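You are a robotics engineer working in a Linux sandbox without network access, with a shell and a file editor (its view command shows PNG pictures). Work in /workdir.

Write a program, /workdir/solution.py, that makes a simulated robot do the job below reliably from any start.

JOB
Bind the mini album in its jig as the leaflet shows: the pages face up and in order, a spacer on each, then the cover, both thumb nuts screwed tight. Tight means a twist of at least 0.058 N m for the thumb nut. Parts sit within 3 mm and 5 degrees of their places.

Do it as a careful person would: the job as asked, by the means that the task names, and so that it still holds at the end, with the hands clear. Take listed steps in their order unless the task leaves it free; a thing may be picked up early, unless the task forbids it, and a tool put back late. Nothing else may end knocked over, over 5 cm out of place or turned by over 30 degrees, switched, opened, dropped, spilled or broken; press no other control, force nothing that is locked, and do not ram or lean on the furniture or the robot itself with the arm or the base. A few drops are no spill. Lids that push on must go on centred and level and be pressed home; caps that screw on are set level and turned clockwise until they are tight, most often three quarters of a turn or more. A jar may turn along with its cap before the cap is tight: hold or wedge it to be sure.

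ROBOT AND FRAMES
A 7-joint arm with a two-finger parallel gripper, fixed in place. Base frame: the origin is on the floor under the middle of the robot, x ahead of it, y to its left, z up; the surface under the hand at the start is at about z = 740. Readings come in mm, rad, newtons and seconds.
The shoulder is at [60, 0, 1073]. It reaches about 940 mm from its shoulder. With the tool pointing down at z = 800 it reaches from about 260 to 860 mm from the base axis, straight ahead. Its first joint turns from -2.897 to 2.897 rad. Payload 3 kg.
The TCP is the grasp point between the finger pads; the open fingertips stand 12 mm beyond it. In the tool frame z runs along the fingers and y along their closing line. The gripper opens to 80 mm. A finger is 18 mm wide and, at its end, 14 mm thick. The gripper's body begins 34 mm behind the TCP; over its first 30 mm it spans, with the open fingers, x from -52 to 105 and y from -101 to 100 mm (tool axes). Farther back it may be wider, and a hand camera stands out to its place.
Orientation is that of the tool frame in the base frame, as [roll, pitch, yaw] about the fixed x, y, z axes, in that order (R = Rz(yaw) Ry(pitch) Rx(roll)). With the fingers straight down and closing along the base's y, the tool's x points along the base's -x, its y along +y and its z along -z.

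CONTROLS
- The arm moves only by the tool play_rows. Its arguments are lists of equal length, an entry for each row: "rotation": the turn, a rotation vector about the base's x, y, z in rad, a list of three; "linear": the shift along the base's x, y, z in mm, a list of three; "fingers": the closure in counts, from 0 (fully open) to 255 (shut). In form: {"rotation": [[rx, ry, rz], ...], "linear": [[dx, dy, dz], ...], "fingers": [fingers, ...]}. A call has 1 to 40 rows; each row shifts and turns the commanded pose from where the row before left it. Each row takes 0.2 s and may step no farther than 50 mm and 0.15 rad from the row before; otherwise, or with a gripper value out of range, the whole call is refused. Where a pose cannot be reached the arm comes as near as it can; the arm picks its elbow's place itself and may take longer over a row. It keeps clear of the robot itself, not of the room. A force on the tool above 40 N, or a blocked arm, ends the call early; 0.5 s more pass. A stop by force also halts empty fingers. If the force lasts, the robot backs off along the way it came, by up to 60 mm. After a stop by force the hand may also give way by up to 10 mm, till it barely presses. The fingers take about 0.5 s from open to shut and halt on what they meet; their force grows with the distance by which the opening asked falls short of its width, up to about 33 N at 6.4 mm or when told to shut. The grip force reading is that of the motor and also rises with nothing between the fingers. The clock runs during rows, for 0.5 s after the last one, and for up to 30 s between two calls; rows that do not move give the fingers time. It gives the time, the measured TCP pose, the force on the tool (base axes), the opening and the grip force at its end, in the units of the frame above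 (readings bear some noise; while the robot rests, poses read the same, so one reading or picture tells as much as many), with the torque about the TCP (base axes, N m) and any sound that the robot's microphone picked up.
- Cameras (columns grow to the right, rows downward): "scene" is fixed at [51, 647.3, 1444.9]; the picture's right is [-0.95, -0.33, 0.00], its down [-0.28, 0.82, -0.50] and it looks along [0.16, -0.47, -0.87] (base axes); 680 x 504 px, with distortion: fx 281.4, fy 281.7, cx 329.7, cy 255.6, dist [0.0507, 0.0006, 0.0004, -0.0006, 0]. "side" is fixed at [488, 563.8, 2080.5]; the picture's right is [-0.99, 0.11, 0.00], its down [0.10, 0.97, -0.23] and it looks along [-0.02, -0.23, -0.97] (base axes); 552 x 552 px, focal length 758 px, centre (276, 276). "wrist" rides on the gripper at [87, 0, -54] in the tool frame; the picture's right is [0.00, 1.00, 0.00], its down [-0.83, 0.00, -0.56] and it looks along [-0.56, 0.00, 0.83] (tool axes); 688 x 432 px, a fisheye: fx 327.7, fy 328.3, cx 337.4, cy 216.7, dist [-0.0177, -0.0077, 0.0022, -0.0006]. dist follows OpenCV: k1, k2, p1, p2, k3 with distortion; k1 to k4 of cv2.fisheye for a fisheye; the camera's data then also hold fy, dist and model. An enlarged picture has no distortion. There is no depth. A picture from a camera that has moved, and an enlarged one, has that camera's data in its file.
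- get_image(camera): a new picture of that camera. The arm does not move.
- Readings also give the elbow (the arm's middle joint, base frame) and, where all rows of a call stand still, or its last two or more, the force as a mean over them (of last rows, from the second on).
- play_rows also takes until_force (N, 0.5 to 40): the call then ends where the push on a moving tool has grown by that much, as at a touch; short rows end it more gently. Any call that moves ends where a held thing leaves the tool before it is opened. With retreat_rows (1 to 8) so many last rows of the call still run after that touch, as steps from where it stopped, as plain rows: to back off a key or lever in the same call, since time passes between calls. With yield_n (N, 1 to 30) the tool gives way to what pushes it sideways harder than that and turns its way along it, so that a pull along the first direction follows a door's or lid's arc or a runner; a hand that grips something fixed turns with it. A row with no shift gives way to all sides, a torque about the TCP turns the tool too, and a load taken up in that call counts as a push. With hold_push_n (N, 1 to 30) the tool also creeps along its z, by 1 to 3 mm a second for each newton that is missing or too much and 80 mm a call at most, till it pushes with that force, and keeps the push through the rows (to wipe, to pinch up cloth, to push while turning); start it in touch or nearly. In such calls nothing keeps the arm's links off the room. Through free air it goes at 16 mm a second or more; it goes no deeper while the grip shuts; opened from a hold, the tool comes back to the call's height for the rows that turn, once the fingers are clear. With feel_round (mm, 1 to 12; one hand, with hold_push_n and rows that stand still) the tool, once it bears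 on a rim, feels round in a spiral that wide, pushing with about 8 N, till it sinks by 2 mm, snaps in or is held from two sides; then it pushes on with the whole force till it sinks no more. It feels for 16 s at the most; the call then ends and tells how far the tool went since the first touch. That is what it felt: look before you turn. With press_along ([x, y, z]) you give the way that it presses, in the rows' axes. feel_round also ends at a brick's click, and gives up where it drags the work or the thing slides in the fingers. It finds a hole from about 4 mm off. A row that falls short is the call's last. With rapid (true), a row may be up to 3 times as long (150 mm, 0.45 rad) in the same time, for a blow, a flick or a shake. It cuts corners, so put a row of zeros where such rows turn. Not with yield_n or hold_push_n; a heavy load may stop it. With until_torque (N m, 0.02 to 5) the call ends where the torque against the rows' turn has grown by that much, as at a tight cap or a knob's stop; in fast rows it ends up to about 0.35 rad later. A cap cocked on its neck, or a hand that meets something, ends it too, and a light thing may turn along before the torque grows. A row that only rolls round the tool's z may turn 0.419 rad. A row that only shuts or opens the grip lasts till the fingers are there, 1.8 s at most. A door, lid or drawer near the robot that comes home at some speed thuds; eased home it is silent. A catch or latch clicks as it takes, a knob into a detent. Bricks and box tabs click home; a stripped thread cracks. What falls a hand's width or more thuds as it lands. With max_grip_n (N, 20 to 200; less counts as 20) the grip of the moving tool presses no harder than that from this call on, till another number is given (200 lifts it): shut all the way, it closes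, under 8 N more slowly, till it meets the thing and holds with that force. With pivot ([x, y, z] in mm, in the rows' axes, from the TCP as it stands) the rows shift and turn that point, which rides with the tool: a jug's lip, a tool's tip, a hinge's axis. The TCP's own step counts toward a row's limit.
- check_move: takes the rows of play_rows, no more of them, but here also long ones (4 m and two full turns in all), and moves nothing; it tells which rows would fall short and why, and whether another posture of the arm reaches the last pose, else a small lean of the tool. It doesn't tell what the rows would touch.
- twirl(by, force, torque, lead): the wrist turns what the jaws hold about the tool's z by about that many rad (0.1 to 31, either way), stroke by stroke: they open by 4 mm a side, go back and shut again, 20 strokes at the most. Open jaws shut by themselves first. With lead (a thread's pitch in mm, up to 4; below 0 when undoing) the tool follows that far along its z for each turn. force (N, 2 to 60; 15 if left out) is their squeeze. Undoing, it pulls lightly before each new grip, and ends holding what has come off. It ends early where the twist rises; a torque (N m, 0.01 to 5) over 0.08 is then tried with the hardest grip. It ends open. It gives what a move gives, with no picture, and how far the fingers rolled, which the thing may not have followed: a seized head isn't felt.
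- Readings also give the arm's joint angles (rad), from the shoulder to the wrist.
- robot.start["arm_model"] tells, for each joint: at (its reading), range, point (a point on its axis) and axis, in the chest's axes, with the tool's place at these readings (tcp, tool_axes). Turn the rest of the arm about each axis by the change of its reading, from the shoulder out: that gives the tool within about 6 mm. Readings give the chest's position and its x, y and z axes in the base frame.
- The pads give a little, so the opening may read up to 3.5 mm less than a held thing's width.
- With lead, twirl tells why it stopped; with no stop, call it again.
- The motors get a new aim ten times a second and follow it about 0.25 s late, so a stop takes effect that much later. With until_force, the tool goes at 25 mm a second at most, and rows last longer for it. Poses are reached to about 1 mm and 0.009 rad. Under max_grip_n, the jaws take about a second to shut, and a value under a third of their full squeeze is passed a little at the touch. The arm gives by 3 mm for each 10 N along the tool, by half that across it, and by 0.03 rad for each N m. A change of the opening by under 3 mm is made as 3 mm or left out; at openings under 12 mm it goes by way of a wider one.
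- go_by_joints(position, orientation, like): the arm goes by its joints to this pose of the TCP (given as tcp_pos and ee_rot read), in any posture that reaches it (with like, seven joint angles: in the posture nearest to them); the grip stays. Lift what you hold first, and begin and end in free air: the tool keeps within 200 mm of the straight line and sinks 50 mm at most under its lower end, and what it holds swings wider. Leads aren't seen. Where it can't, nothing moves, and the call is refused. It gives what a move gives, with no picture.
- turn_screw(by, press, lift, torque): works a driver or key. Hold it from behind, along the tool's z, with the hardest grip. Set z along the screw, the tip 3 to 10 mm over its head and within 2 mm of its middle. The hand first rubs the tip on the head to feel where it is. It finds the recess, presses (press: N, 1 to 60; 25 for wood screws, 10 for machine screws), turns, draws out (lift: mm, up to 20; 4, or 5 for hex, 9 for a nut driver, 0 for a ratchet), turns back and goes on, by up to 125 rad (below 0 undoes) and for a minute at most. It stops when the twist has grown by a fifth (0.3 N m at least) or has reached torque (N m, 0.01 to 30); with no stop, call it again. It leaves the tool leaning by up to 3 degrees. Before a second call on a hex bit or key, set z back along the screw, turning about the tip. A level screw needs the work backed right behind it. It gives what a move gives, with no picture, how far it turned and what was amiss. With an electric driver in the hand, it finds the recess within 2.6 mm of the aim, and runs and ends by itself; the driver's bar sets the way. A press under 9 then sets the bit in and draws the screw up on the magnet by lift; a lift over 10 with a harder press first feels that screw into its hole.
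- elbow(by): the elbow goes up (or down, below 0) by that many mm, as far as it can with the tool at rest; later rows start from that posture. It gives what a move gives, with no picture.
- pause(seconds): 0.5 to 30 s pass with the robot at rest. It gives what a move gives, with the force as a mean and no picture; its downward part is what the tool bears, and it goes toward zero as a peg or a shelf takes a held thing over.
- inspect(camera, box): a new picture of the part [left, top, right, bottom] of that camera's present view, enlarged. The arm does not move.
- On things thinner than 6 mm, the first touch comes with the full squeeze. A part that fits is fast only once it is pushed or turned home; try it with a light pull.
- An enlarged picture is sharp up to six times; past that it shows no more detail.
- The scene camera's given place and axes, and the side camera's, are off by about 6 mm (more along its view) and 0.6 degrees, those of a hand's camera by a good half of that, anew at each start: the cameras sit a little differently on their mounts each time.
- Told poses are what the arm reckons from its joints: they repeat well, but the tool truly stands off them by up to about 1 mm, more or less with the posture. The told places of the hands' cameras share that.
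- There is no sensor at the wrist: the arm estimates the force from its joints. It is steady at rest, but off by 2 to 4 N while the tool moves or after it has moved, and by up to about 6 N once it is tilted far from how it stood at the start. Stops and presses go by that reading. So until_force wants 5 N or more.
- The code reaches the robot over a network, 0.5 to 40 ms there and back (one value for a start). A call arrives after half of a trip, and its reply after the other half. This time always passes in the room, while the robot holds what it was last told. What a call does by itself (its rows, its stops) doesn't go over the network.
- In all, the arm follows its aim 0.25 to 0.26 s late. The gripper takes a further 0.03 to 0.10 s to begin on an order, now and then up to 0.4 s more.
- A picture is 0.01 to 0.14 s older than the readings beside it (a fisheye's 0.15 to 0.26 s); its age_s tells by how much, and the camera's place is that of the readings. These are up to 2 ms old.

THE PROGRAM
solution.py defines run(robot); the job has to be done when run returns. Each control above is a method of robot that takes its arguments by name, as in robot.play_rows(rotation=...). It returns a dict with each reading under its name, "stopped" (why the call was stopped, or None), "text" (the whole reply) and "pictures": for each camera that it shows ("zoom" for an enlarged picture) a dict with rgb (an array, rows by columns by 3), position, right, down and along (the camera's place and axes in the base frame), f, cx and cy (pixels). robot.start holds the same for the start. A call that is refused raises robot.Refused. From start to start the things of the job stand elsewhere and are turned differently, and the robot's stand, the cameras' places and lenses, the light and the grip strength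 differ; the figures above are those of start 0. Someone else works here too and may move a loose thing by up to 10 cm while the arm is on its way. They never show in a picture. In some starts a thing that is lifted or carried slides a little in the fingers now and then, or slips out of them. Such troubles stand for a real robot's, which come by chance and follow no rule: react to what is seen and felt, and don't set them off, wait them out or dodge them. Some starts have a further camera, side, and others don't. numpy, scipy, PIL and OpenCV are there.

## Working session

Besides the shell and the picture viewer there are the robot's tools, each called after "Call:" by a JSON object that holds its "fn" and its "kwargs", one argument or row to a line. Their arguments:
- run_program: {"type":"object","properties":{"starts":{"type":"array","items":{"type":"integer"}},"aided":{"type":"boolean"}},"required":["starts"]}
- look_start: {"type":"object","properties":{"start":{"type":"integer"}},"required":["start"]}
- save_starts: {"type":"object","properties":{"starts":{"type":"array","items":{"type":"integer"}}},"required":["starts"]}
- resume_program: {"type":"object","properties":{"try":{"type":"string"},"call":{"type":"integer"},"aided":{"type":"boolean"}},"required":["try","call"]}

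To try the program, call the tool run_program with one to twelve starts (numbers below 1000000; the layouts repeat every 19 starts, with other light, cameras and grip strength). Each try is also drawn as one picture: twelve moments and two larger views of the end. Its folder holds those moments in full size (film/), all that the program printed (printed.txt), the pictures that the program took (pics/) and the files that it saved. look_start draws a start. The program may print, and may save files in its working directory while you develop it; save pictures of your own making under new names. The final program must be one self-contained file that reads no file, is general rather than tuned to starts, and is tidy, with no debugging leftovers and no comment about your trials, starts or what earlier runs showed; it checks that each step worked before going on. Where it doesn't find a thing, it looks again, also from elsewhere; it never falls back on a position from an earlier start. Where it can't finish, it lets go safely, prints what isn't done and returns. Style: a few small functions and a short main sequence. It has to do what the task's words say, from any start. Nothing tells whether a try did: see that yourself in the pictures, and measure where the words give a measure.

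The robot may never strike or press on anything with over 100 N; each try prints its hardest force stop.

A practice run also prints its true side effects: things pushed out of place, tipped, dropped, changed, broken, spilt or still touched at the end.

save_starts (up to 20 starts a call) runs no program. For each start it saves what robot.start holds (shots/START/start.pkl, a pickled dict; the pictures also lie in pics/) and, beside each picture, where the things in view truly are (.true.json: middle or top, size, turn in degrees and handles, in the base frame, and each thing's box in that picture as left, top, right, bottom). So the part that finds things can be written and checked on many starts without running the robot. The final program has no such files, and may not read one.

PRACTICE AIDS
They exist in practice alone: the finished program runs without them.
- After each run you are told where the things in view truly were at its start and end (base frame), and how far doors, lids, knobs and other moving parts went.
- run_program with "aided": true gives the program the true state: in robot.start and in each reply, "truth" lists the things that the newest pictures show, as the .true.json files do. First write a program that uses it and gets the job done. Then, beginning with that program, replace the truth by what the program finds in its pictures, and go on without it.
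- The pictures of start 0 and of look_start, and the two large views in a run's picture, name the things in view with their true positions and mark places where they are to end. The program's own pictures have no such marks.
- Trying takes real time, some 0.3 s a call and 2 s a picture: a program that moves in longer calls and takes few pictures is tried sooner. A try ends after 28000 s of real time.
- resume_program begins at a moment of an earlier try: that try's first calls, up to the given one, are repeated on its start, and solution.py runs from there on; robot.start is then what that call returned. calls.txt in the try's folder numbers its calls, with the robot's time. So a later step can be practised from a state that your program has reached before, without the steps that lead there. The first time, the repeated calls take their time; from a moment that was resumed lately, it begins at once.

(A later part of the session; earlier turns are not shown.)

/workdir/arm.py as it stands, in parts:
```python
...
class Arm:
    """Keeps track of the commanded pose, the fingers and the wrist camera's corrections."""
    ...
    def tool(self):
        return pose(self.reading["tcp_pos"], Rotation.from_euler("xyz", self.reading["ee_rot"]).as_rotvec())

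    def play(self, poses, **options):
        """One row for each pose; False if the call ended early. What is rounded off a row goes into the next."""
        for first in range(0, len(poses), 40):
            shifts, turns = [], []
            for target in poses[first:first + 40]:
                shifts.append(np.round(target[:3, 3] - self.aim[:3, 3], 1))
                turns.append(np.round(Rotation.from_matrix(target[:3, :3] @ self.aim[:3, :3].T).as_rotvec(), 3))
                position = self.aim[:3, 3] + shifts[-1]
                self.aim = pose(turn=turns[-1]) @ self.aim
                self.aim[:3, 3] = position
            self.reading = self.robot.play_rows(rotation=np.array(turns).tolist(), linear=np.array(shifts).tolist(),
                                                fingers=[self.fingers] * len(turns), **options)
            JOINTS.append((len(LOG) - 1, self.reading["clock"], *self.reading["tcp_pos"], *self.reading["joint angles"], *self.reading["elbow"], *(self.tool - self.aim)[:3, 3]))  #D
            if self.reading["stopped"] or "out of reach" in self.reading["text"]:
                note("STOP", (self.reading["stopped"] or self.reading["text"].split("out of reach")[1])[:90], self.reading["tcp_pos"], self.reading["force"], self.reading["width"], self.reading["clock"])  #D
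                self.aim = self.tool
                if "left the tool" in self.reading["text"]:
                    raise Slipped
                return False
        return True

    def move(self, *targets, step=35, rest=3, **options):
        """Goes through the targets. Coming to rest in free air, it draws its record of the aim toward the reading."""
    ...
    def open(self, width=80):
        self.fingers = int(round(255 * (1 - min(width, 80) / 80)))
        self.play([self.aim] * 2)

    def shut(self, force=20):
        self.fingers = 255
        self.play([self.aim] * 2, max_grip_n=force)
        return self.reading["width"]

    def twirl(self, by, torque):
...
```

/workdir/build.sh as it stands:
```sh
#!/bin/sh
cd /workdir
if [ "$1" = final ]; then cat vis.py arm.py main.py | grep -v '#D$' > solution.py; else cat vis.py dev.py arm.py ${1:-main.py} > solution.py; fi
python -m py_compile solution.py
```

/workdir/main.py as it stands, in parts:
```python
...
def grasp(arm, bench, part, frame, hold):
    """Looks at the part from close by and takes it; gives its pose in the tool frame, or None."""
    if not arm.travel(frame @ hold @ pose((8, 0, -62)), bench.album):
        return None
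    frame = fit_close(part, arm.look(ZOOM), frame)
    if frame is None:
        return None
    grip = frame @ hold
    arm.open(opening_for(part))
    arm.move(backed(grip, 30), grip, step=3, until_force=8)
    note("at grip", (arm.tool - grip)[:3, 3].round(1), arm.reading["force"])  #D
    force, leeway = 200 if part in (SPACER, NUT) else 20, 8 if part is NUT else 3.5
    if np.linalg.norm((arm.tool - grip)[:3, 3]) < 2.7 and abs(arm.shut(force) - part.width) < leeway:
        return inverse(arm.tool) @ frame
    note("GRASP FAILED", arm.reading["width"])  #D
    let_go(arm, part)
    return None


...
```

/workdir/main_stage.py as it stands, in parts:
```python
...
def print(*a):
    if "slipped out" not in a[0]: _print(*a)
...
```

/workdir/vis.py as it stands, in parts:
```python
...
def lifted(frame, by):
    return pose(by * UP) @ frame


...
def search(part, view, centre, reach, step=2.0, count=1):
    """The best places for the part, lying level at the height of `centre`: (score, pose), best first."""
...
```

```bash
cd /workdir && grep -n "184\|STOP\|at grip\|PLACED\|STAGE\|DROP\|GRASP\|hold " runs/064_start231/notes.txt | cut -c1-200 | sed -n 1,70p; cat runs/064_start231/printed.txt | tail -5
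```

```text
6:[9] hold -3.76 [-226.13  -46.07   -3.69] ypr [12.91 -0.03  0.09] lean 0.0 0.0 1.0 [ 94.   51.   75.8 115.7 110.2]
8:[10] at grip [ 0.1 -0.1 -0.4] [-0.8, -1.2, 0.3]
15:[16] PLACED heart page [-0.25  0.14  0.45] ypr [ 0.01  0.11 -0.07] [0.96, 0.96, 0.96, 0.96, 0.96, 0.96, 0.05, 0.01, 0.01] 76.7
30:[17] hold -6.01 [  -4.11 -113.99   -3.55] ypr [-16.62   0.01   0.1 ] lean 0.0 0.0 1.0 [35.2 32.7 53.1 54.1 80.2]
33:[18] at grip [0.1 0.  0.1] [1.2, 0.5, 0.2]
34:[18] STAGED spacer strip 2 1
36:[19] PLACED spacer strip [ 0.09 -0.   -0.39] ypr [-0.   -0.02 -0.  ] [0.08, 0.01, 0.01, 0.02, 0.03, 0.03, 0.02, 0.0] 107.2
51:[20] hold -19.25 [0.35 3.07 9.45] ypr [-7.82 -0.    0.1 ] lean 0.0 0.0 1.0 [-0.1 12.9 21.  24.  91.8]
52:[20] STOP stopped in row 37: the force on the tool changed by as much as was asked; the commanded po [212.2, 526.3, 780.7] [1.5, -0.8, 1.3] 0.0 127.3
67:[21] hold -12.88 [-0.75 -8.3  10.06] ypr [-7.36 -0.    0.1 ] lean 0.0 0.0 1.0 [ 0.5 12.8 21.6 24.6 93.6]
70:[22] at grip [-0.1 -0.2 -0.1] [0.8, -1.1, 0.3]
76:[27] PLACED spacer strip [ 0.18 -0.43  0.8 ] ypr [-0.01  0.01 -0.  ] [0.95, 0.95, 0.34, 0.01, 0.03, 0.03, 0.03, 0.0] 178.8
79:[28] hold -1.79 [ 197.3  -129.36   -4.48] ypr [-11.87   0.03   0.1 ] lean 0.0 21.0 -1.0 [94.8 75.1 86.3 15.2 65. ]
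81:[29] at grip [ 0.2  0.5 -0.3] [0.1, -0.4, 0.5]
82:[29] STAGED star page 6 -2
84:[30] PLACED star page [-3.69 -1.58 18.36] ypr [ 0.49 -0.27 39.73] [0.1, 0.29, 0.3, 0.93, 0.93, 0.93, 0.13] 208.1
89:[31] PLACED star page [-3.16 -2.25  0.6 ] ypr [-0.83  0.56  0.61] [0.37, 0.28, 0.26, 0.27, 0.06, 0.03, 0.01] 237.4
92:[32] hold -9.27 [ -3.26 -12.79   9.87] ypr [-1.16 -0.    0.11] lean 0.0 0.0 1.0 [-0.6 14.3 21.4 24.4 93.4]
94:[33] at grip [-0.4  0.7  1.3] [-2.0, -3.2, 4.4]
100:[38] PLACED star page [-0.21 -0.06  0.33] ypr [ 0.    0.02 -0.11] [0.86, 0.86, 0.86, 0.34, 0.35, 0.07, 0.05] 281.0
114:[39] hold -5.99 [  6.25 -81.15  -2.59] ypr [-16.8    0.01   0.1 ] lean 0.0 0.0 1.0 [ 7.8 -1.6 42.  45.  81.1]
117:[40] at grip [-0.1 -0.1 -0.3] [-0.1, -1.1, 1.0]
124:[46] PLACED spacer strip [-0.38  0.29  0.12] ypr [0.01 0.01 0.  ] [0.97, 0.97, 0.02, 0.01, 0.03, 0.02, 0.0] 326.6
127:[47] hold -3.65 [-209.89 -133.06   -3.51] ypr [ 9.76 -0.02  0.09] lean 0.0 0.0 1.0 [119.  107.   76.  128.  113.2]
129:[48] at grip [ 0.4 -0.1  0. ] [0.7, -3.0, -1.3]
130:[48] STAGED leaf page 12 33
132:[49] PLACED leaf page [0.87 1.17 2.49] ypr [ 0.02 -0.05 -1.24] [0.03, 0.05, 0.01, 0.02, 0.02, 0.03] 354.2
135:[50] hold -8.57 [-28.91 -19.32  11.67] ypr [ 1.27 -0.05  0.11] lean 0.0 0.0 1.0 [-3.8 12.2 23.2 26.2 95.2]
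137:[51] at grip [0.1 0.2 2.1] [-0.7, -2.4, 5.8]
138:[51] STOP stopped in row 1: the force on the tool passed its limit at 184 N (the readings are from a [182.9, 508.1, 783.6] [0.9, -1.5, 1.2] 51.6 370.6
139:[51] GRASP FAILED 51.6
141:[52] hold -6.71 [-33.37 -17.65   5.85] ypr [ 2.07 -0.16  0.15] lean 0.0 0.0 -1.0 [-6.2  6.4 17.4 20.4 89.4]
143:[53] at grip [0.2 2.3 1.5] [-1.3, -0.5, 5.8]
144:[53] GRASP FAILED 68.4
146:[54] hold -12.07 [-31.13 -19.7   16.44] ypr [ 2.37 -0.11  0.07] lean 0.0 14.0 -1.0 [ 1.  16.9 27.9 31.  99.9]
147:[54] STOP stopped in row 39: the force on the tool changed by as much as was asked; the commanded po [180.5, 534.5, 783.9] [-1.6, -0.7, 2.0] 0.0 417.3
151:[55] hold -7.77 [-31.27 -15.3   11.19] ypr [ 1.39 -0.09  0.16] lean 0.0 -14.0 1.0 [-4.4 11.7 22.7 25.7 94.7]
153:[56] STOP stopped in row 12: the force on the tool changed by as much as was asked; the commanded po [164.8, 512.4, 811.4] [-0.3, 0.7, 0.2] 67.8 437.4
154:[56] at grip [-2.  -0.2 32.2] [-0.3, 0.7, 0.2]
155:[56] GRASP FAILED 67.8
157:[57] hold -10.47 [-32.17 -15.64  16.02] ypr [ 0.85 -0.06  0.09] lean 0.0 28.0 -1.0 [ 0.6 16.6 27.5 30.6 99.5]
159:[58] at grip [-0.2 -0.   0.9] [-1.5, -1.2, 3.9]
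167:[65] PLACED leaf page [-0.03  0.45  0.32] ypr [ 0.02  0.1  -0.15] [0.94, 0.94, 0.94, 0.36, 0.36, 0.08] 489.9
180:[66] hold -5.59 [ -33.43 -209.86    1.47] ypr [-16.16   0.01   0.1 ] lean 0.0 0.0 1.0 [116.2  49.4 124.2 115.2 118.5]
183:[67] at grip [-0.1 -0.1  0.2] [1.3, -0.8, -1.3]
184:[67] STAGED spacer strip 14 89
186:[68] PLACED spacer strip [-0.    0.51  3.64] ypr [ 0.01 -0.03  0.  ] [0.04, 0.02, 0.01, 0.02, 0.02, 0.0] 520.0
199:[69] hold -13.17 [-12.5  -68.38  -3.54] ypr [-6.25 -0.01  0.1 ] lean 0.0 0.0 1.0 [-2.  13.3 35.  38.  80.1]
200:[69] STOP stopped in row 37: the force on the tool changed by as much as was asked; the commanded po [200.8, 454.9, 768.4] [0.0, -2.0, 1.8] 0.0 539.4
213:[70] hold -10.85 [ -15.44 -149.14   -5.25] ypr [-16.52   0.01   0.1 ] lean 0.0 0.0 1.0 [ 63.   22.5  71.6  54.4 101.1]
216:[71] at grip [-0.2 -0.9  0.2] [-1.2, -0.3, 0.1]
222:[76] PLACED spacer strip [ 0.33 -0.31 -0.08] ypr [-0.01 -0.01 -0.  ] [0.96, 0.62, 0.02, 0.03, 0.03, 0.0] 592.2
225:[77] hold -3.04 [224.63  48.62  -5.12] ypr [-5.89 -0.01  0.09] lean 0.0 0.0 1.0 [41.7 14.9 64.4 39.2 68.4]
227:[78] at grip [ 0.3  0.3 -0.3] [-0.5, -1.1, -0.3]
228:[78] STAGED butterfly page 18 1
230:[79] PLACED butterfly page [ 1.47 -2.9  10.59] ypr [ 0.05  0.03 29.63] [0.34, 1.0, 1.0, 1.0, 1.0] 621.6
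235:[80] PLACED butterfly page [1.66 0.14 0.07] ypr [ 0.17  0.08 -0.01] [0.35, 0.28, 0.28, 0.04, 0.02] 650.3
238:[81] hold -9.97 [  1.7  -12.24  21.51] ypr [ 0.08 -0.    0.1 ] lean 0.0 0.0 1.0 [  0.1  22.1  33.1  36.1 105.1]
240:[82] at grip [0.2 0.6 1.3] [-0.5, -1.1, 3.5]
246:[87] PLACED butterfly page [-0.36 -0.22  0.06] ypr [-0.03  0.09  0.38] [0.94, 0.94, 0.94, 0.37, 0.37] 692.1
258:[88] hold -4.34 [ -24.04 -181.95   -3.11] ypr [-16.59   0.01   0.1 ] lean 0.0 0.0 1.0 [ 88.9  39.9  97.2  85.  105.6]
261:[89] at grip [ 0.1  0.4 -0.4] [0.5, 0.0, 0.0]
262:[89] STAGED spacer strip 20 44
264:[90] PLACED spacer strip [-0.   -0.01 10.05] ypr [ 0.01 -0.04 -0.  ] [0.01, 0.02, 0.03, 0.02, 0.0] 722.3
275:[91] hold -17.57 [ -5.31 -26.29  25.5 ] ypr [-5.02 -0.01  0.1 ] lean 0.0 0.0 1.0 [ -2.   26.1  37.1  40.1 109.1]
276:[91] STOP stopped in row 36: the force on the tool changed by as much as was asked; the commanded po [207.7, 505.2, 798.4] [1.3, -1.8, 0.5] 0.0 740.8
288:[92] hold -8.7 [-4.08 -8.59 24.89] ypr [-4.82  0.    0.1 ] lean 0.0 0.0 1.0 [ -2.6  25.4  36.4  39.4 107.2]
291:[93] at grip [ 0.2 -0.3 -0.1] [1.2, -2.3, 0.6]
298:[98] PLACED spacer strip [-0.36 -0.21 -0.33] ypr [0.01 0.01 0.  ] [0.97, 0.97, 0.03, 0.03, 0.0] 790.1
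301:[99] hold -2.36 [-243.47   43.57   -2.84] ypr [ 8.78 -0.01  0.08] lean 0.0 -14.0 1.0 [17.2  7.5 55.5 51.8 62.6]
all layers on
```

```bash
cd /workdir && head -5 runs/064_start231/calls.txt; wc -l runs/064_start231/calls.txt; grep -h "at grip" runs/06[0-4]_*/notes.txt | wc -l
```

```text
1 4.5 s play_rows
2 4.6 s get_image
3 6.8 s play_rows
4 6.9 s get_image
5 8.6 s play_rows
489 runs/064_start231/calls.txt
205
```

```bash
cd /workdir && cat > gr.py <<'E'
import glob,re,sys,collections
import numpy as np
rows=[]
for f in sorted(glob.glob('runs/0*/notes.txt')):
    n=int(f[5:8])
    if n<int(sys.argv[1]): continue
    L=open(f).read().split('\n')
    part=None
    for i,l in enumerate(L):
        m=re.search(r'close (\w+ \w+)',l)
        if m: part=m.group(1)
        m=re.search(r'at grip \[(.*?)\] \[(.*?)\]',l)
        if m:
            d=np.array(m.group(1).split(),float); F=np.array(m.group(2).split(','),float)
            nxt=' '.join(L[i+1:i+4])
            stop=re.search(r'passed its limit at (\d+) N',nxt)
            failed='GRASP FAILED' in ' '.join(L[i+1:i+3])
            rows.append((f[5:-10],part,d,F,int(stop.group(1)) if stop else 0,failed, L[i+1][:140]))
kind=lambda p:'page' if 'page' in p or 'cover' in p else p
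for k in ('page','spacer strip','thumb nut'):
    print(k)
    for lo,hi in ((-9,.6),(.6,1),(1,1.3),(1.3,1.6),(1.6,2),(2,2.7),(2.7,99)):
        r=[x for x in rows if x[1] and kind(x[1])==k and lo<=x[2][2]<hi]
        print('  ',lo,hi,len(r),'failed',sum(x[5] for x in r),'stops',[x[4] for x in r if x[4]])
for x in rows:
    if x[4]: print(x)
E
python gr.py 30; grep -h "passed its limit" runs/0[3-6]*/notes.txt | wc -l
```

```text
page
   -9 0.6 590 failed 0 stops []
   0.6 1 26 failed 0 stops []
   1 1.3 2 failed 0 stops [40]
   1.3 1.6 15 failed 1 stops []
   1.6 2 19 failed 0 stops []
   2 2.7 15 failed 2 stops [184]
   2.7 99 59 failed 59 stops []
spacer strip
   -9 0.6 580 failed 14 stops [40, 40]
   0.6 1 36 failed 7 stops []
   1 1.3 2 failed 2 stops []
   1.3 1.6 5 failed 2 stops []
   1.6 2 9 failed 7 stops []
   2 2.7 18 failed 13 stops [41, 84, 40]
   2.7 99 114 failed 114 stops []
thumb nut
   -9 0.6 243 failed 5 stops []
   0.6 1 7 failed 1 stops []
   1 1.3 0 failed 0 stops []
   1.3 1.6 0 failed 0 stops []
   1.6 2 0 failed 0 stops []
   2 2.7 0 failed 0 stops []
   2.7 99 33 failed 33 stops []
('043_start20', 'spacer strip', array([-0.2,  0.1,  2.5]), array([-3.7, -0.1,  5.1]), 41, True, '[51] STOP stopped in row 1: the force on the tool passed its limit at 41 N (the readings are from af [609.6, 309.3, 779.0] [-3.5, -1.8, 5.6]')
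('043_start9', 'spacer strip', array([ 0.6, -0. ,  2.3]), array([-0.3,  2.3,  6.4]), 84, False, '[73] STOP stopped in row 3: the force on the tool passed its limit at 84 N (the readings are from af [273.0, -502.2, 779.1] [-0.4, 1.2, 1.3]')
('045_start26', 'spacer strip', array([0.2, 0.1, 0.2]), array([-1. , -0.2,  1.5]), 40, True, '[49] STOP stopped in row 1: the force on the tool passed its limit at 40 N (the readings are from af [311.4, 232.4, 770.2] [-1.8, -1.2, 0.2]')
('057_start244', 'spacer strip', array([0.7, 0.2, 2.2]), array([-0.1,  0.3,  0.2]), 40, True, '[71] GRASP FAILED 0.0')
('063_start233', 'leaf page', array([-0.2,  0.4,  1.1]), array([-1.5,  0.7,  5.6]), 40, False, '[61] STOP stopped in row 1: the force on the tool passed its limit at 40 N (the readings are from af [442.7, 358.9, 782.4] [-1.4, 0.8, 1.2] ')
('064_start228', 'spacer strip', array([ 0.1, -0.5,  0. ]), array([ 2. ,  0.1, -0.6]), 40, False, '[20] STOP stopped in row 1: the force on the tool passed its limit at 40 N (the readings are from af [508.8, 327.6, 775.3] [0.9, -0.7, 0.1] ')
('064_start231', 'leaf page', array([0.1, 0.2, 2.1]), array([-0.7, -2.4,  5.8]), 184, True, '[51] STOP stopped in row 1: the force on the tool passed its limit at 184 N (the readings are from a [182.9, 508.1, 783.6] [0.9, -1.5, 1.2] ')
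14
```

```bash
cd /workdir && grep -B2 "passed its limit" runs/0[3-6]*/notes.txt | cut -c1-230 | sed 's/the readings are from a//; s/stopped in row/row/; s/the force on the tool passed its limit at//' | cut -c6-200
```

```text
043_start20/notes.txt-[51] close spacer strip 0.8 [609.33 308.87 767.33] ypr [-45.15   0.01   0.2 ] twist -2.1 1.269
043_start20/notes.txt-[51] at grip [-0.2  0.1  2.5] [-3.7, -0.1, 5.1]
043_start20/notes.txt:[51] STOP row 1:  41 N (f [609.6, 309.3, 779.0] [-3.5, -1.8, 5.6] 0.0 333.0

043_start9/notes.txt-[73] close spacer strip 0.81 [ 273.39 -502.12  767.24] ypr [-135.14   -0.24    0.17] twist -1.99 1.358
043_start9/notes.txt-[73] at grip [ 0.6 -0.   2.3] [-0.3, 2.3, 6.4]
043_start9/notes.txt:[73] STOP row 3:  84 N (f [273.0, -502.2, 779.1] [-0.4, 1.2, 1.3] 0.0 356.2

045_start26/notes.txt-[49]   BY HOLES
045_start26/notes.txt-[49] at grip [0.2 0.1 0.2] [-1.0, -0.2, 1.5]
045_start26/notes.txt:[49] STOP row 1:  40 N (f [311.4, 232.4, 770.2] [-1.8, -1.2, 0.2] 9.4 309.9

045_start26/notes.txt-[72] STOP row 36: the force on the tool changed by as much as was asked; the commanded po [303.9, 214.8, 768.3] [-0.8, -0.9, 1.2] 0.0 498.0
045_start26/notes.txt-[72] touch [-0.2 -0.1 -0.5] [-0.8, -0.9, 1.2]
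045_start26/notes.txt:[72] STOP row 6:  40 N (f [299.7, 207.3, 768.6] [0.0, -1.8, 2.3] 0.0 500.7

046_start220/notes.txt-[41]   level 34 err [[-0.21, 0.32, -0.3], [-0.21, 0.28, -0.27]] q 0.82 off [[-0.21, 0.32], [-0.21, 0.28]] F -1.2 held [0.1 0.  7.9] 57.1
046_start220/notes.txt-[42]   level 28.5 err [[-0.02, 0.3, 0.27], [-0.02, 0.4, 0.68]] q 0.83 off [[-0.02, 0.3], [-0.02, 0.4]] F -0.4 held [0.1 0.4 8.1] 57.1
046_start220/notes.txt:[42] STOP row 1:  40 N (f [527.7, -214.5, 784.0] [-0.7, -0.8, 0.6] 64.1 241.6

057_start244/notes.txt-[71] at grip [0.7 0.2 2.2] [-0.1, 0.3, 0.2]
057_start244/notes.txt-[71] GRASP FAILED 0.0
057_start244/notes.txt:[71] STOP row 1:  40 N (f [565.7, 278.8, 756.4] [-0.9, -0.1, 0.4] 12.2 565.8

059_start236/notes.txt-[79] STOP row 35: the force on the tool changed by as much as was asked; the commanded po [612.5, 309.8, 797.8] [-0.2, -0.1, -0.3] 0.0 614.8
059_start236/notes.txt-[79] touch [-0.   0.   3.3] [-0.2, -0.1, -0.3]
059_start236/notes.txt:[79] STOP row 8:  40 N (f [624.5, 321.2, 798.3] [-0.1, 0.1, 0.8] 0.0 618.0

059_start236/notes.txt-[112] STOP row 36: the force on the tool changed by as much as was asked; the commanded po [623.9, 321.7, 772.1] [-0.3, -0.7, 1.2] 0.0 966.4
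059_start236/notes.txt-[112] touch [-0.   0.   0.5] [-0.3, -0.7, 1.2]
059_start236/notes.txt:[112] STOP row 9:  40 N (f [610.6, 306.3, 772.6] [0.4, 0.0, 0.7] 0.0 969.8

059_start239/notes.txt-[74] STOP row 34: the force on the tool changed by as much as was asked; the commanded po [503.0, -210.6, 794.3] [0.7, 1.4, 0.9] 0.0 629.6
059_start239/notes.txt-[74] touch [0.1 0.4 2.6] [0.7, 1.4, 0.9]
059_start239/notes.txt:[74] STOP row 3:  40 N (f [506.6, -212.0, 794.3] [0.7, 1.5, 0.2] 0.0 631.8

059_start239/notes.txt-[111] STOP row 19: the force on the tool changed by as much as was asked; the commanded po [501.2, -213.5, 800.1] [-0.9, 1.3, 2.8] 0.0 848.8
059_start239/notes.txt-[111] touch [-0.4  0.2 25.7] [-0.9, 1.3, 2.8]
059_start239/notes.txt:[111] STOP row 4:  40 N (f [506.4, -214.1, 800.2] [-1.0, 0.8, 0.7] 9.9 851.1

059_start239/notes.txt-[117] STOP row 20: the force on the tool changed by as much as was asked; the commanded po [502.1, -214.6, 800.0] [-0.2, 2.0, 3.7] 0.0 903.3
059_start239/notes.txt-[117] touch [ 0.  -0.4 25.9] [-0.2, 2.0, 3.7]
059_start239/notes.txt:[117] STOP row 5:  40 N (f [508.8, -214.2, 800.6] [0.3, 1.4, 0.7] 2.6 905.8

063_start233/notes.txt-[61] close leaf page 0.88 [442.29 358.63 772.41] ypr [-46.19  -0.08  -0.22]
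063_start233/notes.txt-[61] at grip [-0.2  0.4  1.1] [-1.5, 0.7, 5.6]
063_start233/notes.txt:[61] STOP row 1:  40 N (f [442.7, 358.9, 782.4] [-1.4, 0.8, 1.2] 57.4 556.0

064_start228/notes.txt-[20]   BY HOLES
064_start228/notes.txt-[20] at grip [ 0.1 -0.5  0. ] [2.0, 0.1, -0.6]
064_start228/notes.txt:[20] STOP row 1:  40 N (f [508.8, 327.6, 775.3] [0.9, -0.7, 0.1] 14.0 118.5

064_start231/notes.txt-[51] close leaf page 0.95 [183.69 508.42 771.97] ypr [ 0.96 -3.5   0.58]
064_start231/notes.txt-[51] at grip [0.1 0.2 2.1] [-0.7, -2.4, 5.8]
064_start231/notes.txt:[51] STOP row 1:  184 N ( [182.9, 508.1, 783.6] [0.9, -1.5, 1.2] 51.6 370.6
```

```bash
cd /workdir && cat > gr2.py <<'E'
import glob,re,sys
import numpy as np
for f in sorted(glob.glob('runs/0*/notes.txt')):
    n=int(f[5:8])
    if n<int(sys.argv[1]): continue
    L=open(f).read().split('\n')
    part=None
    for i,l in enumerate(L):
        m=re.search(r'close (\w+ \w+) \S+ \[(.*?)\] ypr \[(.*?)\]',l)
        if m: part=m.group(1); p=m.group(2).split()[2]; ypr=m.group(3).split()[1:]
        m=re.search(r'at grip \[(.*?)\] \[(.*?)\]',l)
        if m:
            d=np.array(m.group(1).split(),float); F=np.array(m.group(2).split(','),float)
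            nxt=' '.join(L[i+1:i+4])
            stop=re.search(r'passed its limit at (\d+) N',nxt)
            failed='GRASP FAILED' in ' '.join(L[i+1:i+3])
            if 1.0<=d[2]<2.7: print(f[5:-10],part[:6],p,ypr,d[2],F[2],'FAIL' if failed else 'ok',stop.group(1) if stop else '', 'stopped' if 'STOP' in L[i-1] else '')
E
python gr2.py 30 | sort -k2,2 -k3,3n | tr -d "'[]," 
```

```text
046_start217 album  753.4 8.82 0.2 1.6 0.7 ok  
063_start229 album  789.52 3.89 0.42 2.2 4.9 ok  
063_start229 album  791.54 3.95 -2.25 1.6 5.1 ok  
064_start232 butter 758.74 9.31 -1.65 2.1 4.7 ok  
059_start239 butter 777.92 -0.07 -0.1 1.9 6.5 ok  
058_start238 butter 778.01 -0.08 -0.14 1.5 5.0 ok  
063_start228 butter 778.31 -0.07 0.08 1.5 1.8 ok  
064_start228 butter 778.65 -0.1 0.26 1.5 1.3 ok  
064_start231 butter 778.81 0.07 -0.34 1.3 3.5 ok  
058_start235 flower 783.91 -0.1 -0.13 1.9 5.7 ok  
058_start237 flower 783.91 -0.36 -0.05 1.7 4.7 ok  
057_start241 heart  760.88 0.11 -0.05 1.6 4.4 ok  
044_start11 heart  760.95 -0.12 -0.09 1.6 2.8 ok  stopped
057_start235 heart  761.04 0.04 -0.08 1.7 1.4 ok  stopped
045_start20 heart  761.05 0.01 0. 1.8 2.8 ok  stopped
044_start9 heart  761.09 -0.03 -0.34 1.5 4.3 ok  
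044_start20 heart  761.14 -0.01 -0.19 1.9 5.4 ok  
044_start10 heart  761.18 -0.1 -0.27 1.4 4.0 ok  
044_start22 heart  761.22 0.11 -0.25 1.8 2.1 ok  stopped
045_start32 heart  761.24 -0.03 -0.37 1.5 4.1 ok  
045_start35 heart  761.36 -0.08 -0.42 1.5 1.9 ok  
044_start3 heart  761.51 -0.05 -0.14 1.3 2.8 ok  
059_start239 heart  764.48 -0.18 9.11 2.3 2.0 ok  stopped
057_start237 heart  765.18 -0.06 9.56 2.5 1.4 ok  stopped
058_start237 heart  765.2 -0.1 9.63 2.6 0.7 ok  stopped
057_start244 leaf p 771.29 -3.58 0.7 2.3 5.7 ok  
058_start235 leaf p 772.55 0.02 -0.38 1.5 5.4 ok  
058_start238 leaf p 772.11 -0.2 -0.04 1.8 4.8 ok  
058_start245 leaf p 772.55 0.02 -0.32 1.5 4.2 ok  
059_start236 leaf p 772.55 0.05 0.09 1.4 4.2 ok  
063_start230 leaf p 772.47 -0.09 -0.11 1.5 5.2 ok  
063_start231 leaf p 771.69 -3.72 0.69 2.3 1.2 FAIL  stopped
063_start232 leaf p 770.54 -3.53 0.94 2.4 4.6 ok  
063_start233 leaf p 772.41 -0.08 -0.22 1.1 5.6 ok 40 
064_start231 leaf p 771.78 -3.67 0.85 1.5 5.8 FAIL  
064_start231 leaf p 771.97 -3.5 0.58 2.1 5.8 FAIL 184 
064_start232 leaf p 770.63 -3.61 1.03 2.3 7.0 ok  
058_start238 spacer 744.91 0.87 -0.25 2.6 1.0 FAIL  stopped
057_start244 spacer 745.21 0.77 0.12 2.1 4.1 FAIL  
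057_start244 spacer 745.36 -1.04 -0.01 2.2 0.2 FAIL 40 stopped
057_start244 spacer 745.68 -0.95 -0.52 1.8 4.7 FAIL  
057_start244 spacer 746.05 -1.6 -0.9 1.3 3.9 FAIL  
058_start237 spacer 746.06 0.85 0.32 2.1 0.4 FAIL  stopped
044_start9 spacer 754.14 0.56 -0.03 1.7 2.2 ok  stopped
046_start215 spacer 754.34 0.54 -0.47 1.6 0.1 ok  stopped
051_start215 spacer 754.77 0.44 -0.01 1.3 2.3 ok  stopped
059_start236 spacer 755.91 2.3 -0.09 1.4 3.3 ok  
059_start236 spacer 756.34 1.48 0.18 2.3 0.9 ok  stopped
045_start34 spacer 757.95 -0.9 -0.85 1.1 2.5 FAIL  
044_start20 spacer 758.47 0.87 -0.15 1.4 1.7 ok  
045_start26 spacer 758.98 -0.88 1.16 1.9 2.4 FAIL  stopped
059_start242 spacer 759.61 4.51 1.78 2.5 -0.3 FAIL  stopped
044_start11 spacer 762.15 2.46 -0.3 2.4 2.0 ok  stopped
035_start134 spacer 767.07 -0.08 -0.74 2.4 6.2 FAIL  
043_start9 spacer 767.24 -0.24 0.17 2.3 6.4 ok 84 
043_start20 spacer 767.25 -0.04 0.97 2.4 0.5 ok  stopped
043_start20 spacer 767.33 0.01 0.2 2.5 5.1 FAIL 41 
043_start3 spacer 767.38 -0.13 -0.21 2.4 0.0 FAIL  stopped
043_start3 spacer 767.56 -0.04 0.35 2.3 5.2 FAIL  
043_start11 spacer 767.64 0.25 -2.86 2.4 0.7 FAIL  stopped
043_start20 spacer 767.68 0.09 -0.88 2.5 2.0 ok  stopped
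035_start134 spacer 767.69 -0.52 -1.2 2.5 2.1 FAIL  stopped
043_start19 spacer 767.75 0.06 0.16 2.1 3.5 FAIL  
043_start20 spacer 767.75 0.18 -0.41 2.4 6.1 FAIL  
043_start20 spacer 768.14 0.51 -0.42 1.8 4.4 FAIL  
043_start9 spacer 768.23 0.3 -0.18 1.6 1.0 FAIL  stopped
043_start19 spacer 768.47 0.68 -0.1 1.3 2.4 FAIL  
043_start11 spacer 768.6 -0.37 -2.32 1.6 4.5 FAIL  
043_start3 spacer 768.88 1.07 -0.24 1.2 1.9 FAIL  
057_start244 spacer 778.1 -3.29 0.16 1.9 3.6 FAIL  
063_start231 spacer 783.26 -1.01 -1.47 1.8 2.5 FAIL  
046_start217 star p 767.18 -0.68 0.89 1.9 2.2 ok  
052_start218 star p 765.24 -2.11 10.14 2.3 2.5 ok  stopped
056_start244 star p 766.71 1. 0.51 1.0 2.3 ok  
057_start237 star p 767.24 -0.22 0.18 2.6 0.8 ok  stopped
058_start237 star p 766.32 0.06 -0.06 2.1 5.8 ok  
058_start238 star p 766.03 0.35 0.13 2.0 4.8 ok  
059_start242 star p 763.06 2.96 3.97 1.9 2.7 ok  
059_start243 star p 767.61 -0.65 0.99 1.7 2.7 ok  stopped
059_start246 star p 767.77 -0.58 1.28 1.7 1.5 ok  stopped
063_start228 star p 766.99 -0.12 -0. 1.6 3.4 ok  
063_start231 star p 766.25 0.42 -0.18 2.2 4.5 ok  
063_start233 star p 757.79 5.63 18.44 1.6 1.9 ok  stopped
064_start228 star p 766.67 0.22 -0.01 1.7 3.8 ok  
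064_start231 star p 767.36 0.5 0.84 1.3 4.4 ok  
```

```bash
cd /workdir && awk '$2>352 && $2<373' runs/064_start231/calls.txt; awk '$2>548 && $2<558' runs/063_start233/calls.txt;  awk '$2>348 && $2<358' runs/043_start9/calls.txt; cat dev.py
```

```text
182 353.1 s play_rows
183 354.2 s play_rows
184 354.3 s inspect
185 357.1 s play_rows
186 357.1 s get_image
187 362.9 s play_rows
188 363.0 s inspect
189 364.2 s play_rows
190 369.6 s play_rows
191 370.6 s play_rows
192 372.2 s play_rows
265 548.3 s play_rows
266 548.3 s inspect
267 549.6 s play_rows
268 555.1 s play_rows
269 556.0 s play_rows
270 557.6 s play_rows
224 348.8 s play_rows
225 354.1 s play_rows
226 355.2 s play_rows
227 356.2 s play_rows
228 357.3 s play_rows


import pickle
LOG, TAG = [], [""]
np.set_printoptions(suppress=True, precision=2, linewidth=200, legacy="1.25")
def show(F): return f"{F[:3,3].round(2)} ypr {np.degrees(Rotation.from_matrix(F[:3,:3]).as_euler('ZYX')).round(2)}"
NOTES, JOINTS = [], []
def note(*a): NOTES.append(f"[{len(LOG)-1}] " + " ".join(str(x) for x in a))
def dump():
    np.savetxt("joints.txt", np.array(JOINTS), fmt="%7.2f")
    open("notes.txt", "w").write("\n".join(NOTES) + "\n")
    for l in LOG:
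        l["cam"] = dict(l["cam"]); l["cam"]["rgb"] = cv2.imencode(".png", l["cam"]["rgb"])[1]
    pickle.dump(LOG, open("log.pkl", "wb"))
def recheck(arm, bench):
    for x in (-POST_X, POST_X):
        standing, _ = look_on_posts(arm, bench, NUT, x)
        grip = standing @ holds(NUT, standing)[0][1]
        arm.travel(lifted(grip, 20), bench.album); arm.open(opening_for(NUT)); arm.move(grip, step=3); arm.shut(200)
        ok = arm.twirl(2, 0.1)
        note("RECHECK", x, ok, arm.reading.get("fingers rolled"))
        arm.open(opening_for(NUT))
    arm.move(lifted(arm.aim, 60), step=12)
```

```bash
cd /workdir && cat > solution.py <<'E'
def run(robot):
    z=[[0,0,0]]
    r=robot.play_rows(rotation=z*2,linear=z*2,fingers=[255]*2,max_grip_n=20)
    print(r["text"])
E
```

```text
(no output)
```

Call:
{"fn": "resume_program", "kwargs": {
  "try": "064_start231",
  "call": 190
}}

```text
start 231: the program ran to its end; ended at 371 s after 1 calls; force stops 1, the hardest at 184 N; side effects: album leaf is still touched; picture: runs/065_start231/film.png
truly, at the start (base frame, mm): heart page middle [-13.0, 483.0, 755.0], turned 13.0 degrees; spacer strip middle [180.0, 317.0, 754.0], turned -17.0 degrees; star page middle [410.0, 399.0, 755.0], turned -12.0 degrees; spacer strip middle [190.0, 350.0, 754.0], turned -17.0 degrees; leaf page middle [3.0, 395.0, 755.0], turned 10.0 degrees; spacer strip middle [200.0, 382.0, 754.0], turned -17.0 degrees; butterfly page middle [439.0, 577.0, 755.0], turned -6.0 degrees; spacer strip middle [209.0, 415.0, 754.0], turned -17.0 degrees; flower page middle [-30.0, 572.0, 755.0], turned 9.0 degrees; spacer strip middle [219.0, 448.0, 754.0], turned -17.0 degrees; album cover middle [425.0, 488.0, 753.0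], turned -8.0 degrees; thumb nut middle [105.0, 447.0, 746.0], turned 7.0 degrees; thumb nut middle [230.0, 587.0, 746.0], turned -69.0 degrees; spacer rest middle [200.0, 382.0, 746.0], turned -17.0 degrees; album back middle [213.0, 528.0, 778.0], turned 0.0 degrees; page rest middle [-13.0, 483.0, 746.0], turned 11.0 degrees
truly, at the end (base frame, mm): heart page middle [213.0, 528.0, 762.0], turned 0.0 degrees; spacer strip middle [180.0, 317.0, 754.0], turned -17.0 degrees; star page middle [214.0, 529.0, 768.0], turned 0.0 degrees; spacer strip middle [190.0, 350.0, 754.0], turned -17.0 degrees; leaf page middle [183.0, 509.0, 772.0], turned 1.0 degrees; spacer strip middle [200.0, 382.0, 754.0], turned -17.0 degrees; butterfly page middle [439.0, 577.0, 755.0], turned -6.0 degrees; spacer strip middle [214.0, 549.0, 763.0], turned 0.0 degrees; flower page middle [-30.0, 572.0, 755.0], turned 9.0 degrees; spacer strip middle [214.0, 550.0, 769.0], turned 0.0 degrees; album cover middle [425.0, 488.0, 753.0], turned -8.0 degrees; thumb nut middle [105.0, 447.0, 746.0], turned 7.0 degrees; thumb nut middle [230.0, 587.0, 746.0], turned -69.0 degrees; album back middle [214.0, 529.0, 778.0], turned 0.0 degrees; spacer rest middle [200.0, 382.0, 746.0], turned -17.0 degrees; page rest middle [-13.0, 483.0, 746.0], turned 11.0 degrees
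clock: 370.6
tcp_pos: [182.6, 508.3, 783.8]
ee_rot: [3.122, 0.063, -3.126]
force: [0.9, -1.5, 1.2]
mean force: [-1.36, -9.32, 20.81]
moment: [0.2, 0.2, -0.21]
width: 51.6
grasp_force: 0.1
joint angles: [1.178, 0.475, 0.129, 2.302, -0.335, 0.351, 1.59]
elbow: [133.0, 205.1, 1316.9]
joints allow a turn about the tool's z of: [1.222, -5.76]
chest position: [-0.2, -0.7, 1073.1]
chest axes: [[1.0, 0.0, 0.0002], [0.0, 1.0, 0.0007], [-0.0002, -0.0007, 1.0]]
stops so far: 1, the hardest at 184 N
stopped in row 1: the force on the tool passed its limit at 184 N (the readings are from after the stop); the commanded pose is now the measured one
```

```bash
cd /workdir && cat > solution.py <<'E'
def run(robot):
    z=[[0,0,0]]
    for w in (65,62,59,56,53,50):
        r=robot.play_rows(rotation=z*1,linear=z*1,fingers=[round(255*(1-w/80))],max_grip_n=20)
        print(w,r["width"],r["grasp_force"],r["tcp_pos"],r["force"],r["stopped"])
E
```

```text
(no output)
```

Call:
{"fn": "resume_program", "kwargs": {
  "try": "064_start231",
  "call": 190
}}

```text
start 231: the program ran to its end; ended at 376 s after 6 calls; force stops 0; side effects: album leaf is still touched; album spacer is still touched; picture: runs/066_start231/film.png
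truly, at the start (base frame, mm): heart page middle [-13.0, 483.0, 755.0], turned 13.0 degrees; spacer strip middle [180.0, 317.0, 754.0], turned -17.0 degrees; star page middle [410.0, 399.0, 755.0], turned -12.0 degrees; spacer strip middle [190.0, 350.0, 754.0], turned -17.0 degrees; leaf page middle [3.0, 395.0, 755.0], turned 10.0 degrees; spacer strip middle [200.0, 382.0, 754.0], turned -17.0 degrees; butterfly page middle [439.0, 577.0, 755.0], turned -6.0 degrees; spacer strip middle [209.0, 415.0, 754.0], turned -17.0 degrees; flower page middle [-30.0, 572.0, 755.0], turned 9.0 degrees; spacer strip middle [219.0, 448.0, 754.0], turned -17.0 degrees; album cover middle [425.0, 488.0, 753.0], turned -8.0 degrees; thumb nut middle [105.0, 447.0, 746.0], turned 7.0 degrees; thumb nut middle [230.0, 587.0, 746.0], turned -69.0 degrees; spacer rest middle [200.0, 382.0, 746.0], turned -17.0 degrees; album back middle [213.0, 528.0, 778.0], turned 0.0 degrees; page rest middle [-13.0, 483.0, 746.0], turned 11.0 degrees
truly, at the end (base frame, mm): heart page middle [213.0, 527.0, 762.0], turned 0.0 degrees; spacer strip middle [180.0, 317.0, 754.0], turned -17.0 degrees; star page middle [213.0, 527.0, 768.0], turned 0.0 degrees; spacer strip middle [190.0, 350.0, 754.0], turned -17.0 degrees; leaf page middle [184.0, 509.0, 772.0], turned 1.0 degrees; spacer strip middle [200.0, 382.0, 754.0], turned -17.0 degrees; butterfly page middle [439.0, 577.0, 755.0], turned -6.0 degrees; spacer strip middle [213.0, 548.0, 763.0], turned 0.0 degrees; flower page middle [-30.0, 572.0, 755.0], turned 9.0 degrees; spacer strip middle [213.0, 548.0, 768.0], turned 0.0 degrees; album cover middle [425.0, 488.0, 753.0], turned -8.0 degrees; thumb nut middle [105.0, 447.0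, 746.0], turned 7.0 degrees; thumb nut middle [230.0, 587.0, 746.0], turned -69.0 degrees; album back middle [213.0, 527.0, 778.0], turned 0.0 degrees; spacer rest middle [200.0, 382.0, 746.0], turned -17.0 degrees; page rest middle [-13.0, 483.0, 746.0], turned 11.0 degrees
65 64.8 0.2 [182.9, 509.3, 782.5] [0.7, -0.1, 5.2] None
62 62.4 0.6 [182.7, 509.5, 782.7] [1.3, 0.9, 4.9] None
59 59.7 0.6 [182.7, 509.5, 782.5] [1.0, 1.0, 4.6] None
56 57.0 18.4 [182.6, 508.8, 782.7] [1.0, -0.3, 6.1] None
53 57.0 18.6 [182.6, 508.8, 782.7] [1.1, -0.3, 6.2] None
50 57.0 18.3 [182.6, 508.8, 782.7] [1.1, -0.3, 6.2] None
```

```bash
cd /workdir && cat > solution.py <<'E'
def run(robot):
    z=[[0,0,0]]
    def go(ws,**k):
        r=robot.play_rows(rotation=z*len(ws),linear=z*len(ws),fingers=[round(255*(1-w/80)) for w in ws],**k)
        print(ws,r["clock"],r["width"],r["grasp_force"],r["tcp_pos"],r["force"],r["stopped"])
    for _ in range(6):
        go([65,62,59,56,53,0],max_grip_n=20)
        go([68,68])
E
```

```text
(no output)
```

Call:
{"fn": "resume_program", "kwargs": {
  "try": "064_start231",
  "call": 190
}}

```text
start 231: the program ran to its end; ended at 389 s after 12 calls; force stops 0; side effects: none; picture: runs/067_start231/film.png
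truly, at the start (base frame, mm): heart page middle [-13.0, 483.0, 755.0], turned 13.0 degrees; spacer strip middle [180.0, 317.0, 754.0], turned -17.0 degrees; star page middle [410.0, 399.0, 755.0], turned -12.0 degrees; spacer strip middle [190.0, 350.0, 754.0], turned -17.0 degrees; leaf page middle [3.0, 395.0, 755.0], turned 10.0 degrees; spacer strip middle [200.0, 382.0, 754.0], turned -17.0 degrees; butterfly page middle [439.0, 577.0, 755.0], turned -6.0 degrees; spacer strip middle [209.0, 415.0, 754.0], turned -17.0 degrees; flower page middle [-30.0, 572.0, 755.0], turned 9.0 degrees; spacer strip middle [219.0, 448.0, 754.0], turned -17.0 degrees; album cover middle [425.0, 488.0, 753.0], turned -8.0 degrees; thumb nut middle [105.0, 447.0, 746.0], turned 7.0 degrees; thumb nut middle [230.0, 587.0, 746.0], turned -69.0 degrees; spacer rest middle [200.0, 382.0, 746.0], turned -17.0 degrees; album back middle [213.0, 528.0, 778.0], turned 0.0 degrees; page rest middle [-13.0, 483.0, 746.0], turned 11.0 degrees
truly, at the end (base frame, mm): heart page middle [213.0, 528.0, 762.0], turned 0.0 degrees; spacer strip middle [180.0, 317.0, 754.0], turned -17.0 degrees; star page middle [213.0, 528.0, 768.0], turned 0.0 degrees; spacer strip middle [190.0, 350.0, 754.0], turned -17.0 degrees; leaf page middle [182.0, 509.0, 772.0], turned 1.0 degrees; spacer strip middle [200.0, 382.0, 754.0], turned -17.0 degrees; butterfly page middle [439.0, 577.0, 755.0], turned -6.0 degrees; spacer strip middle [213.0, 549.0, 763.0], turned 0.0 degrees; flower page middle [-30.0, 572.0, 755.0], turned 9.0 degrees; spacer strip middle [213.0, 549.0, 769.0], turned 0.0 degrees; album cover middle [425.0, 488.0, 753.0], turned -8.0 degrees; thumb nut middle [105.0, 447.0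, 746.0], turned 7.0 degrees; thumb nut middle [230.0, 587.0, 746.0], turned -69.0 degrees; album back middle [213.0, 528.0, 778.0], turned 0.0 degrees; spacer rest middle [200.0, 382.0, 746.0], turned -17.0 degrees; page rest middle [-13.0, 483.0, 746.0], turned 11.0 degrees
[65, 62, 59, 56, 53, 0] 371.8 57.0 18.2 [183.2, 508.8, 782.4] [1.1, -1.9, 4.2] None
[68, 68] 373.4 68.1 0.2 [183.3, 508.8, 782.5] [0.5, -2.2, -0.2] None
[65, 62, 59, 56, 53, 0] 375.3 57.0 18.1 [183.3, 509.0, 782.8] [0.6, -2.2, 0.2] None
[68, 68] 376.4 68.1 0.0 [183.3, 509.1, 782.8] [0.6, -2.2, 0.2] None
[65, 62, 59, 56, 53, 0] 378.4 57.0 17.8 [183.3, 509.0, 782.8] [0.6, -2.3, 0.3] None
[68, 68] 379.5 68.1 0.0 [183.3, 509.0, 782.8] [0.7, -2.4, 0.3] None
[65, 62, 59, 56, 53, 0] 381.5 57.0 18.3 [183.3, 509.0, 782.8] [0.6, -2.4, 0.3] None
[68, 68] 382.6 68.1 0.1 [183.3, 509.0, 782.8] [0.6, -2.4, 0.3] None
[65, 62, 59, 56, 53, 0] 384.6 57.0 18.7 [183.3, 509.0, 782.8] [0.7, -2.3, 0.3] None
[68, 68] 385.7 68.1 0.0 [183.3, 509.0, 782.8] [0.7, -2.3, 0.2] None
[65, 62, 59, 56, 53, 0] 387.5 57.0 18.3 [183.3, 509.1, 782.8] [0.7, -2.3, 0.3] None
[68, 68] 388.6 68.1 0.1 [183.3, 509.0, 782.8] [0.7, -2.4, 0.3] None
```

```bash
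cd /workdir && python - <<'E'
s=open('arm.py').read()
s=s.replace('''    def play(self, poses, **options):
        """One row for each pose; False if the call ended early. What is rounded off a row goes into the next."""
        for first in range(0, len(poses), 40):
            shifts, turns = [], []
''','''    def play(self, poses, closing=0, **options):
        """One row for each pose; False if the call ended early. What is rounded off a row goes into the next."""
        for first in range(0, len(poses), 40):
            shifts, turns, fingers = [], [], []
''')
s=s.replace('''                self.aim[:3, 3] = position
            self.reading = self.robot.play_rows(rotation=np.array(turns).tolist(), linear=np.array(shifts).tolist(),
                                                fingers=[self.fingers] * len(turns), **options)
''','''                self.aim[:3, 3] = position
                self.fingers = min(255, self.fingers + closing)
                fingers.append(self.fingers)
            self.reading = self.robot.play_rows(rotation=np.array(turns).tolist(), linear=np.array(shifts).tolist(),
                                                fingers=fingers, **options)
''')
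s=s.replace('''    def shut(self, force=20):
        self.fingers = 255
        self.play([self.aim] * 2, max_grip_n=force)
        return self.reading["width"]
''','''    def shut(self, force):
        """Closes the fingers by 3 mm a row, so that they strike nothing that they graze; gives the opening."""
        self.play([self.aim] * (2 + (255 - self.fingers) // 10), closing=10, max_grip_n=force)
        return self.reading["width"]

    def ease(self):
        """Takes the load off fingertips that rest on something, where they could jam as they move."""
        if (self.tool - self.aim)[2, 3] > 0.8:
            self.move(self.tool)
''')
open('arm.py','w').write(s)
s=open('main.py').read()
s=s.replace('''arm.reading["force"])  #D
    force, leeway =''','''arm.reading["force"])  #D
    arm.ease()
    force, leeway =''')
open('main.py','w').write(s)
E
cat > main_t.py <<'E'

def run(robot):
    arm = Arm(robot)
    arm.fingers = int(round(255*(1-arm.reading["width"]/80)))
    w0 = arm.reading["width"]
    base = arm.tool
    arm.aim = lifted(base, -2.1)
    for k, h in enumerate([0, 0, 0.2, 0.4, 0.6, 0.8, 1.0, 1.2, 1.4, 1.6, 1.8, 2.0, 0, 0.5, 1, 1.5]):
        if k:
            arm.move(lifted(base, 6), step=3)
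            arm.move(lifted(base, h if h else -2), step=3, until_force=8)
        arm.ease()
        f = arm.reading["force"][2]
        w = arm.shut(20 if w0 > 40 else 200)
        print(h, f, round(arm.tool[2,3]-base[2,3],1), w, arm.reading["grasp_force"], arm.reading["stopped"], arm.reading["clock"])
        arm.open(w0)
        if arm.reading["stopped"]: print("  open", arm.reading["stopped"])
E
./build.sh main_t.py
```

```text
(no output)
```

Call:
{"fn": "resume_program", "kwargs": {
  "try": "064_start231",
  "call": 190
}}

```text
start 231: the program crashed; ended at 412 s after 19 calls; force stops 0; side effects: album leaf is still touched; picture: runs/068_start231/film.png
truly, at the start (base frame, mm): heart page middle [-13.0, 483.0, 755.0], turned 13.0 degrees; spacer strip middle [180.0, 317.0, 754.0], turned -17.0 degrees; star page middle [410.0, 399.0, 755.0], turned -12.0 degrees; spacer strip middle [190.0, 350.0, 754.0], turned -17.0 degrees; leaf page middle [3.0, 395.0, 755.0], turned 10.0 degrees; spacer strip middle [200.0, 382.0, 754.0], turned -17.0 degrees; butterfly page middle [439.0, 577.0, 755.0], turned -6.0 degrees; spacer strip middle [209.0, 415.0, 754.0], turned -17.0 degrees; flower page middle [-30.0, 572.0, 755.0], turned 9.0 degrees; spacer strip middle [219.0, 448.0, 754.0], turned -17.0 degrees; album cover middle [425.0, 488.0, 753.0], turned -8.0 degrees; thumb nut middle [105.0, 447.0, 746.0], turned 7.0 degrees; thumb nut middle [230.0, 587.0, 746.0], turned -69.0 degrees; spacer rest middle [200.0, 382.0, 746.0], turned -17.0 degrees; album back middle [213.0, 528.0, 778.0], turned 0.0 degrees; page rest middle [-13.0, 483.0, 746.0], turned 11.0 degrees
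truly, at the end (base frame, mm): heart page middle [213.0, 529.0, 762.0], turned 0.0 degrees; spacer strip middle [180.0, 317.0, 754.0], turned -17.0 degrees; star page middle [213.0, 529.0, 768.0], turned 0.0 degrees; spacer strip middle [190.0, 350.0, 754.0], turned -17.0 degrees; leaf page middle [181.0, 503.0, 772.0], turned 1.0 degrees; spacer strip middle [200.0, 382.0, 754.0], turned -17.0 degrees; butterfly page middle [439.0, 577.0, 755.0], turned -6.0 degrees; spacer strip middle [213.0, 550.0, 763.0], turned 0.0 degrees; flower page middle [-30.0, 572.0, 755.0], turned 9.0 degrees; spacer strip middle [213.0, 549.0, 769.0], turned 0.0 degrees; album cover middle [425.0, 488.0, 753.0], turned -8.0 degrees; thumb nut middle [105.0, 447.0, 746.0], turned 7.0 degrees; thumb nut middle [230.0, 587.0, 746.0], turned -69.0 degrees; album back middle [213.0, 528.0, 778.0], turned 0.0 degrees; spacer rest middle [200.0, 382.0, 746.0], turned -17.0 degrees; page rest middle [-13.0, 483.0, 746.0], turned 11.0 degrees
0 2.6 0.5 57.0 17.8 None 376.4
0 1.1 0.5 57.0 18.0 None 387.5
0.2 0.6 0.4 57.0 18.3 None 397.1
0.4 -0.1 0.2 57.0 18.2 None 406.8
Traceback (most recent call last):
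  File "solution.py", line 683, in run
    w = arm.shut(20 if w0 > 40 else 200)
  File "solution.py", line 649, in shut
    self.play([self.aim] * (2 + (255 - self.fingers) // 10), closing=10, max_grip_n=force)
    ~~~~~~~~~^^^^^^^^^^^^^^^^^^^^^^^^^^^^^^^^^^^^^^^^^^^^^^^^^^^^^^^^^^^^^^^^^^^^^^^^^^^^^
  File "solution.py", line 601, in play
    raise Slipped
<run_path>.Slipped: a part slipped out of the fingers
```

```bash
cd /workdir && python - <<'E'
s=open('arm.py').read()
s=s.replace('''        """Takes the load off fingertips that rest on something, where they could jam as they move."""
        if (self.tool - self.aim)[2, 3] > 0.8:
            self.move(self.tool)
''','''        """Takes most of the load off fingertips that rest on something, where they could jam as they move."""
        if (self.tool - self.aim)[2, 3] > 0.8:
            self.move(lifted(self.tool, -0.5))
''')
open('arm.py','w').write(s)
s=open('main_t.py').read()
s=s.replace('''        w = arm.shut(20 if w0 > 40 else 200)
''','''        try:
            w = arm.shut(20 if w0 > 40 else 200)
        except Slipped:
            w = ("slip", arm.reading["width"])
''')
open('main_t.py','w').write(s)
E
./build.sh main_t.py
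```

```text
(no output)
```

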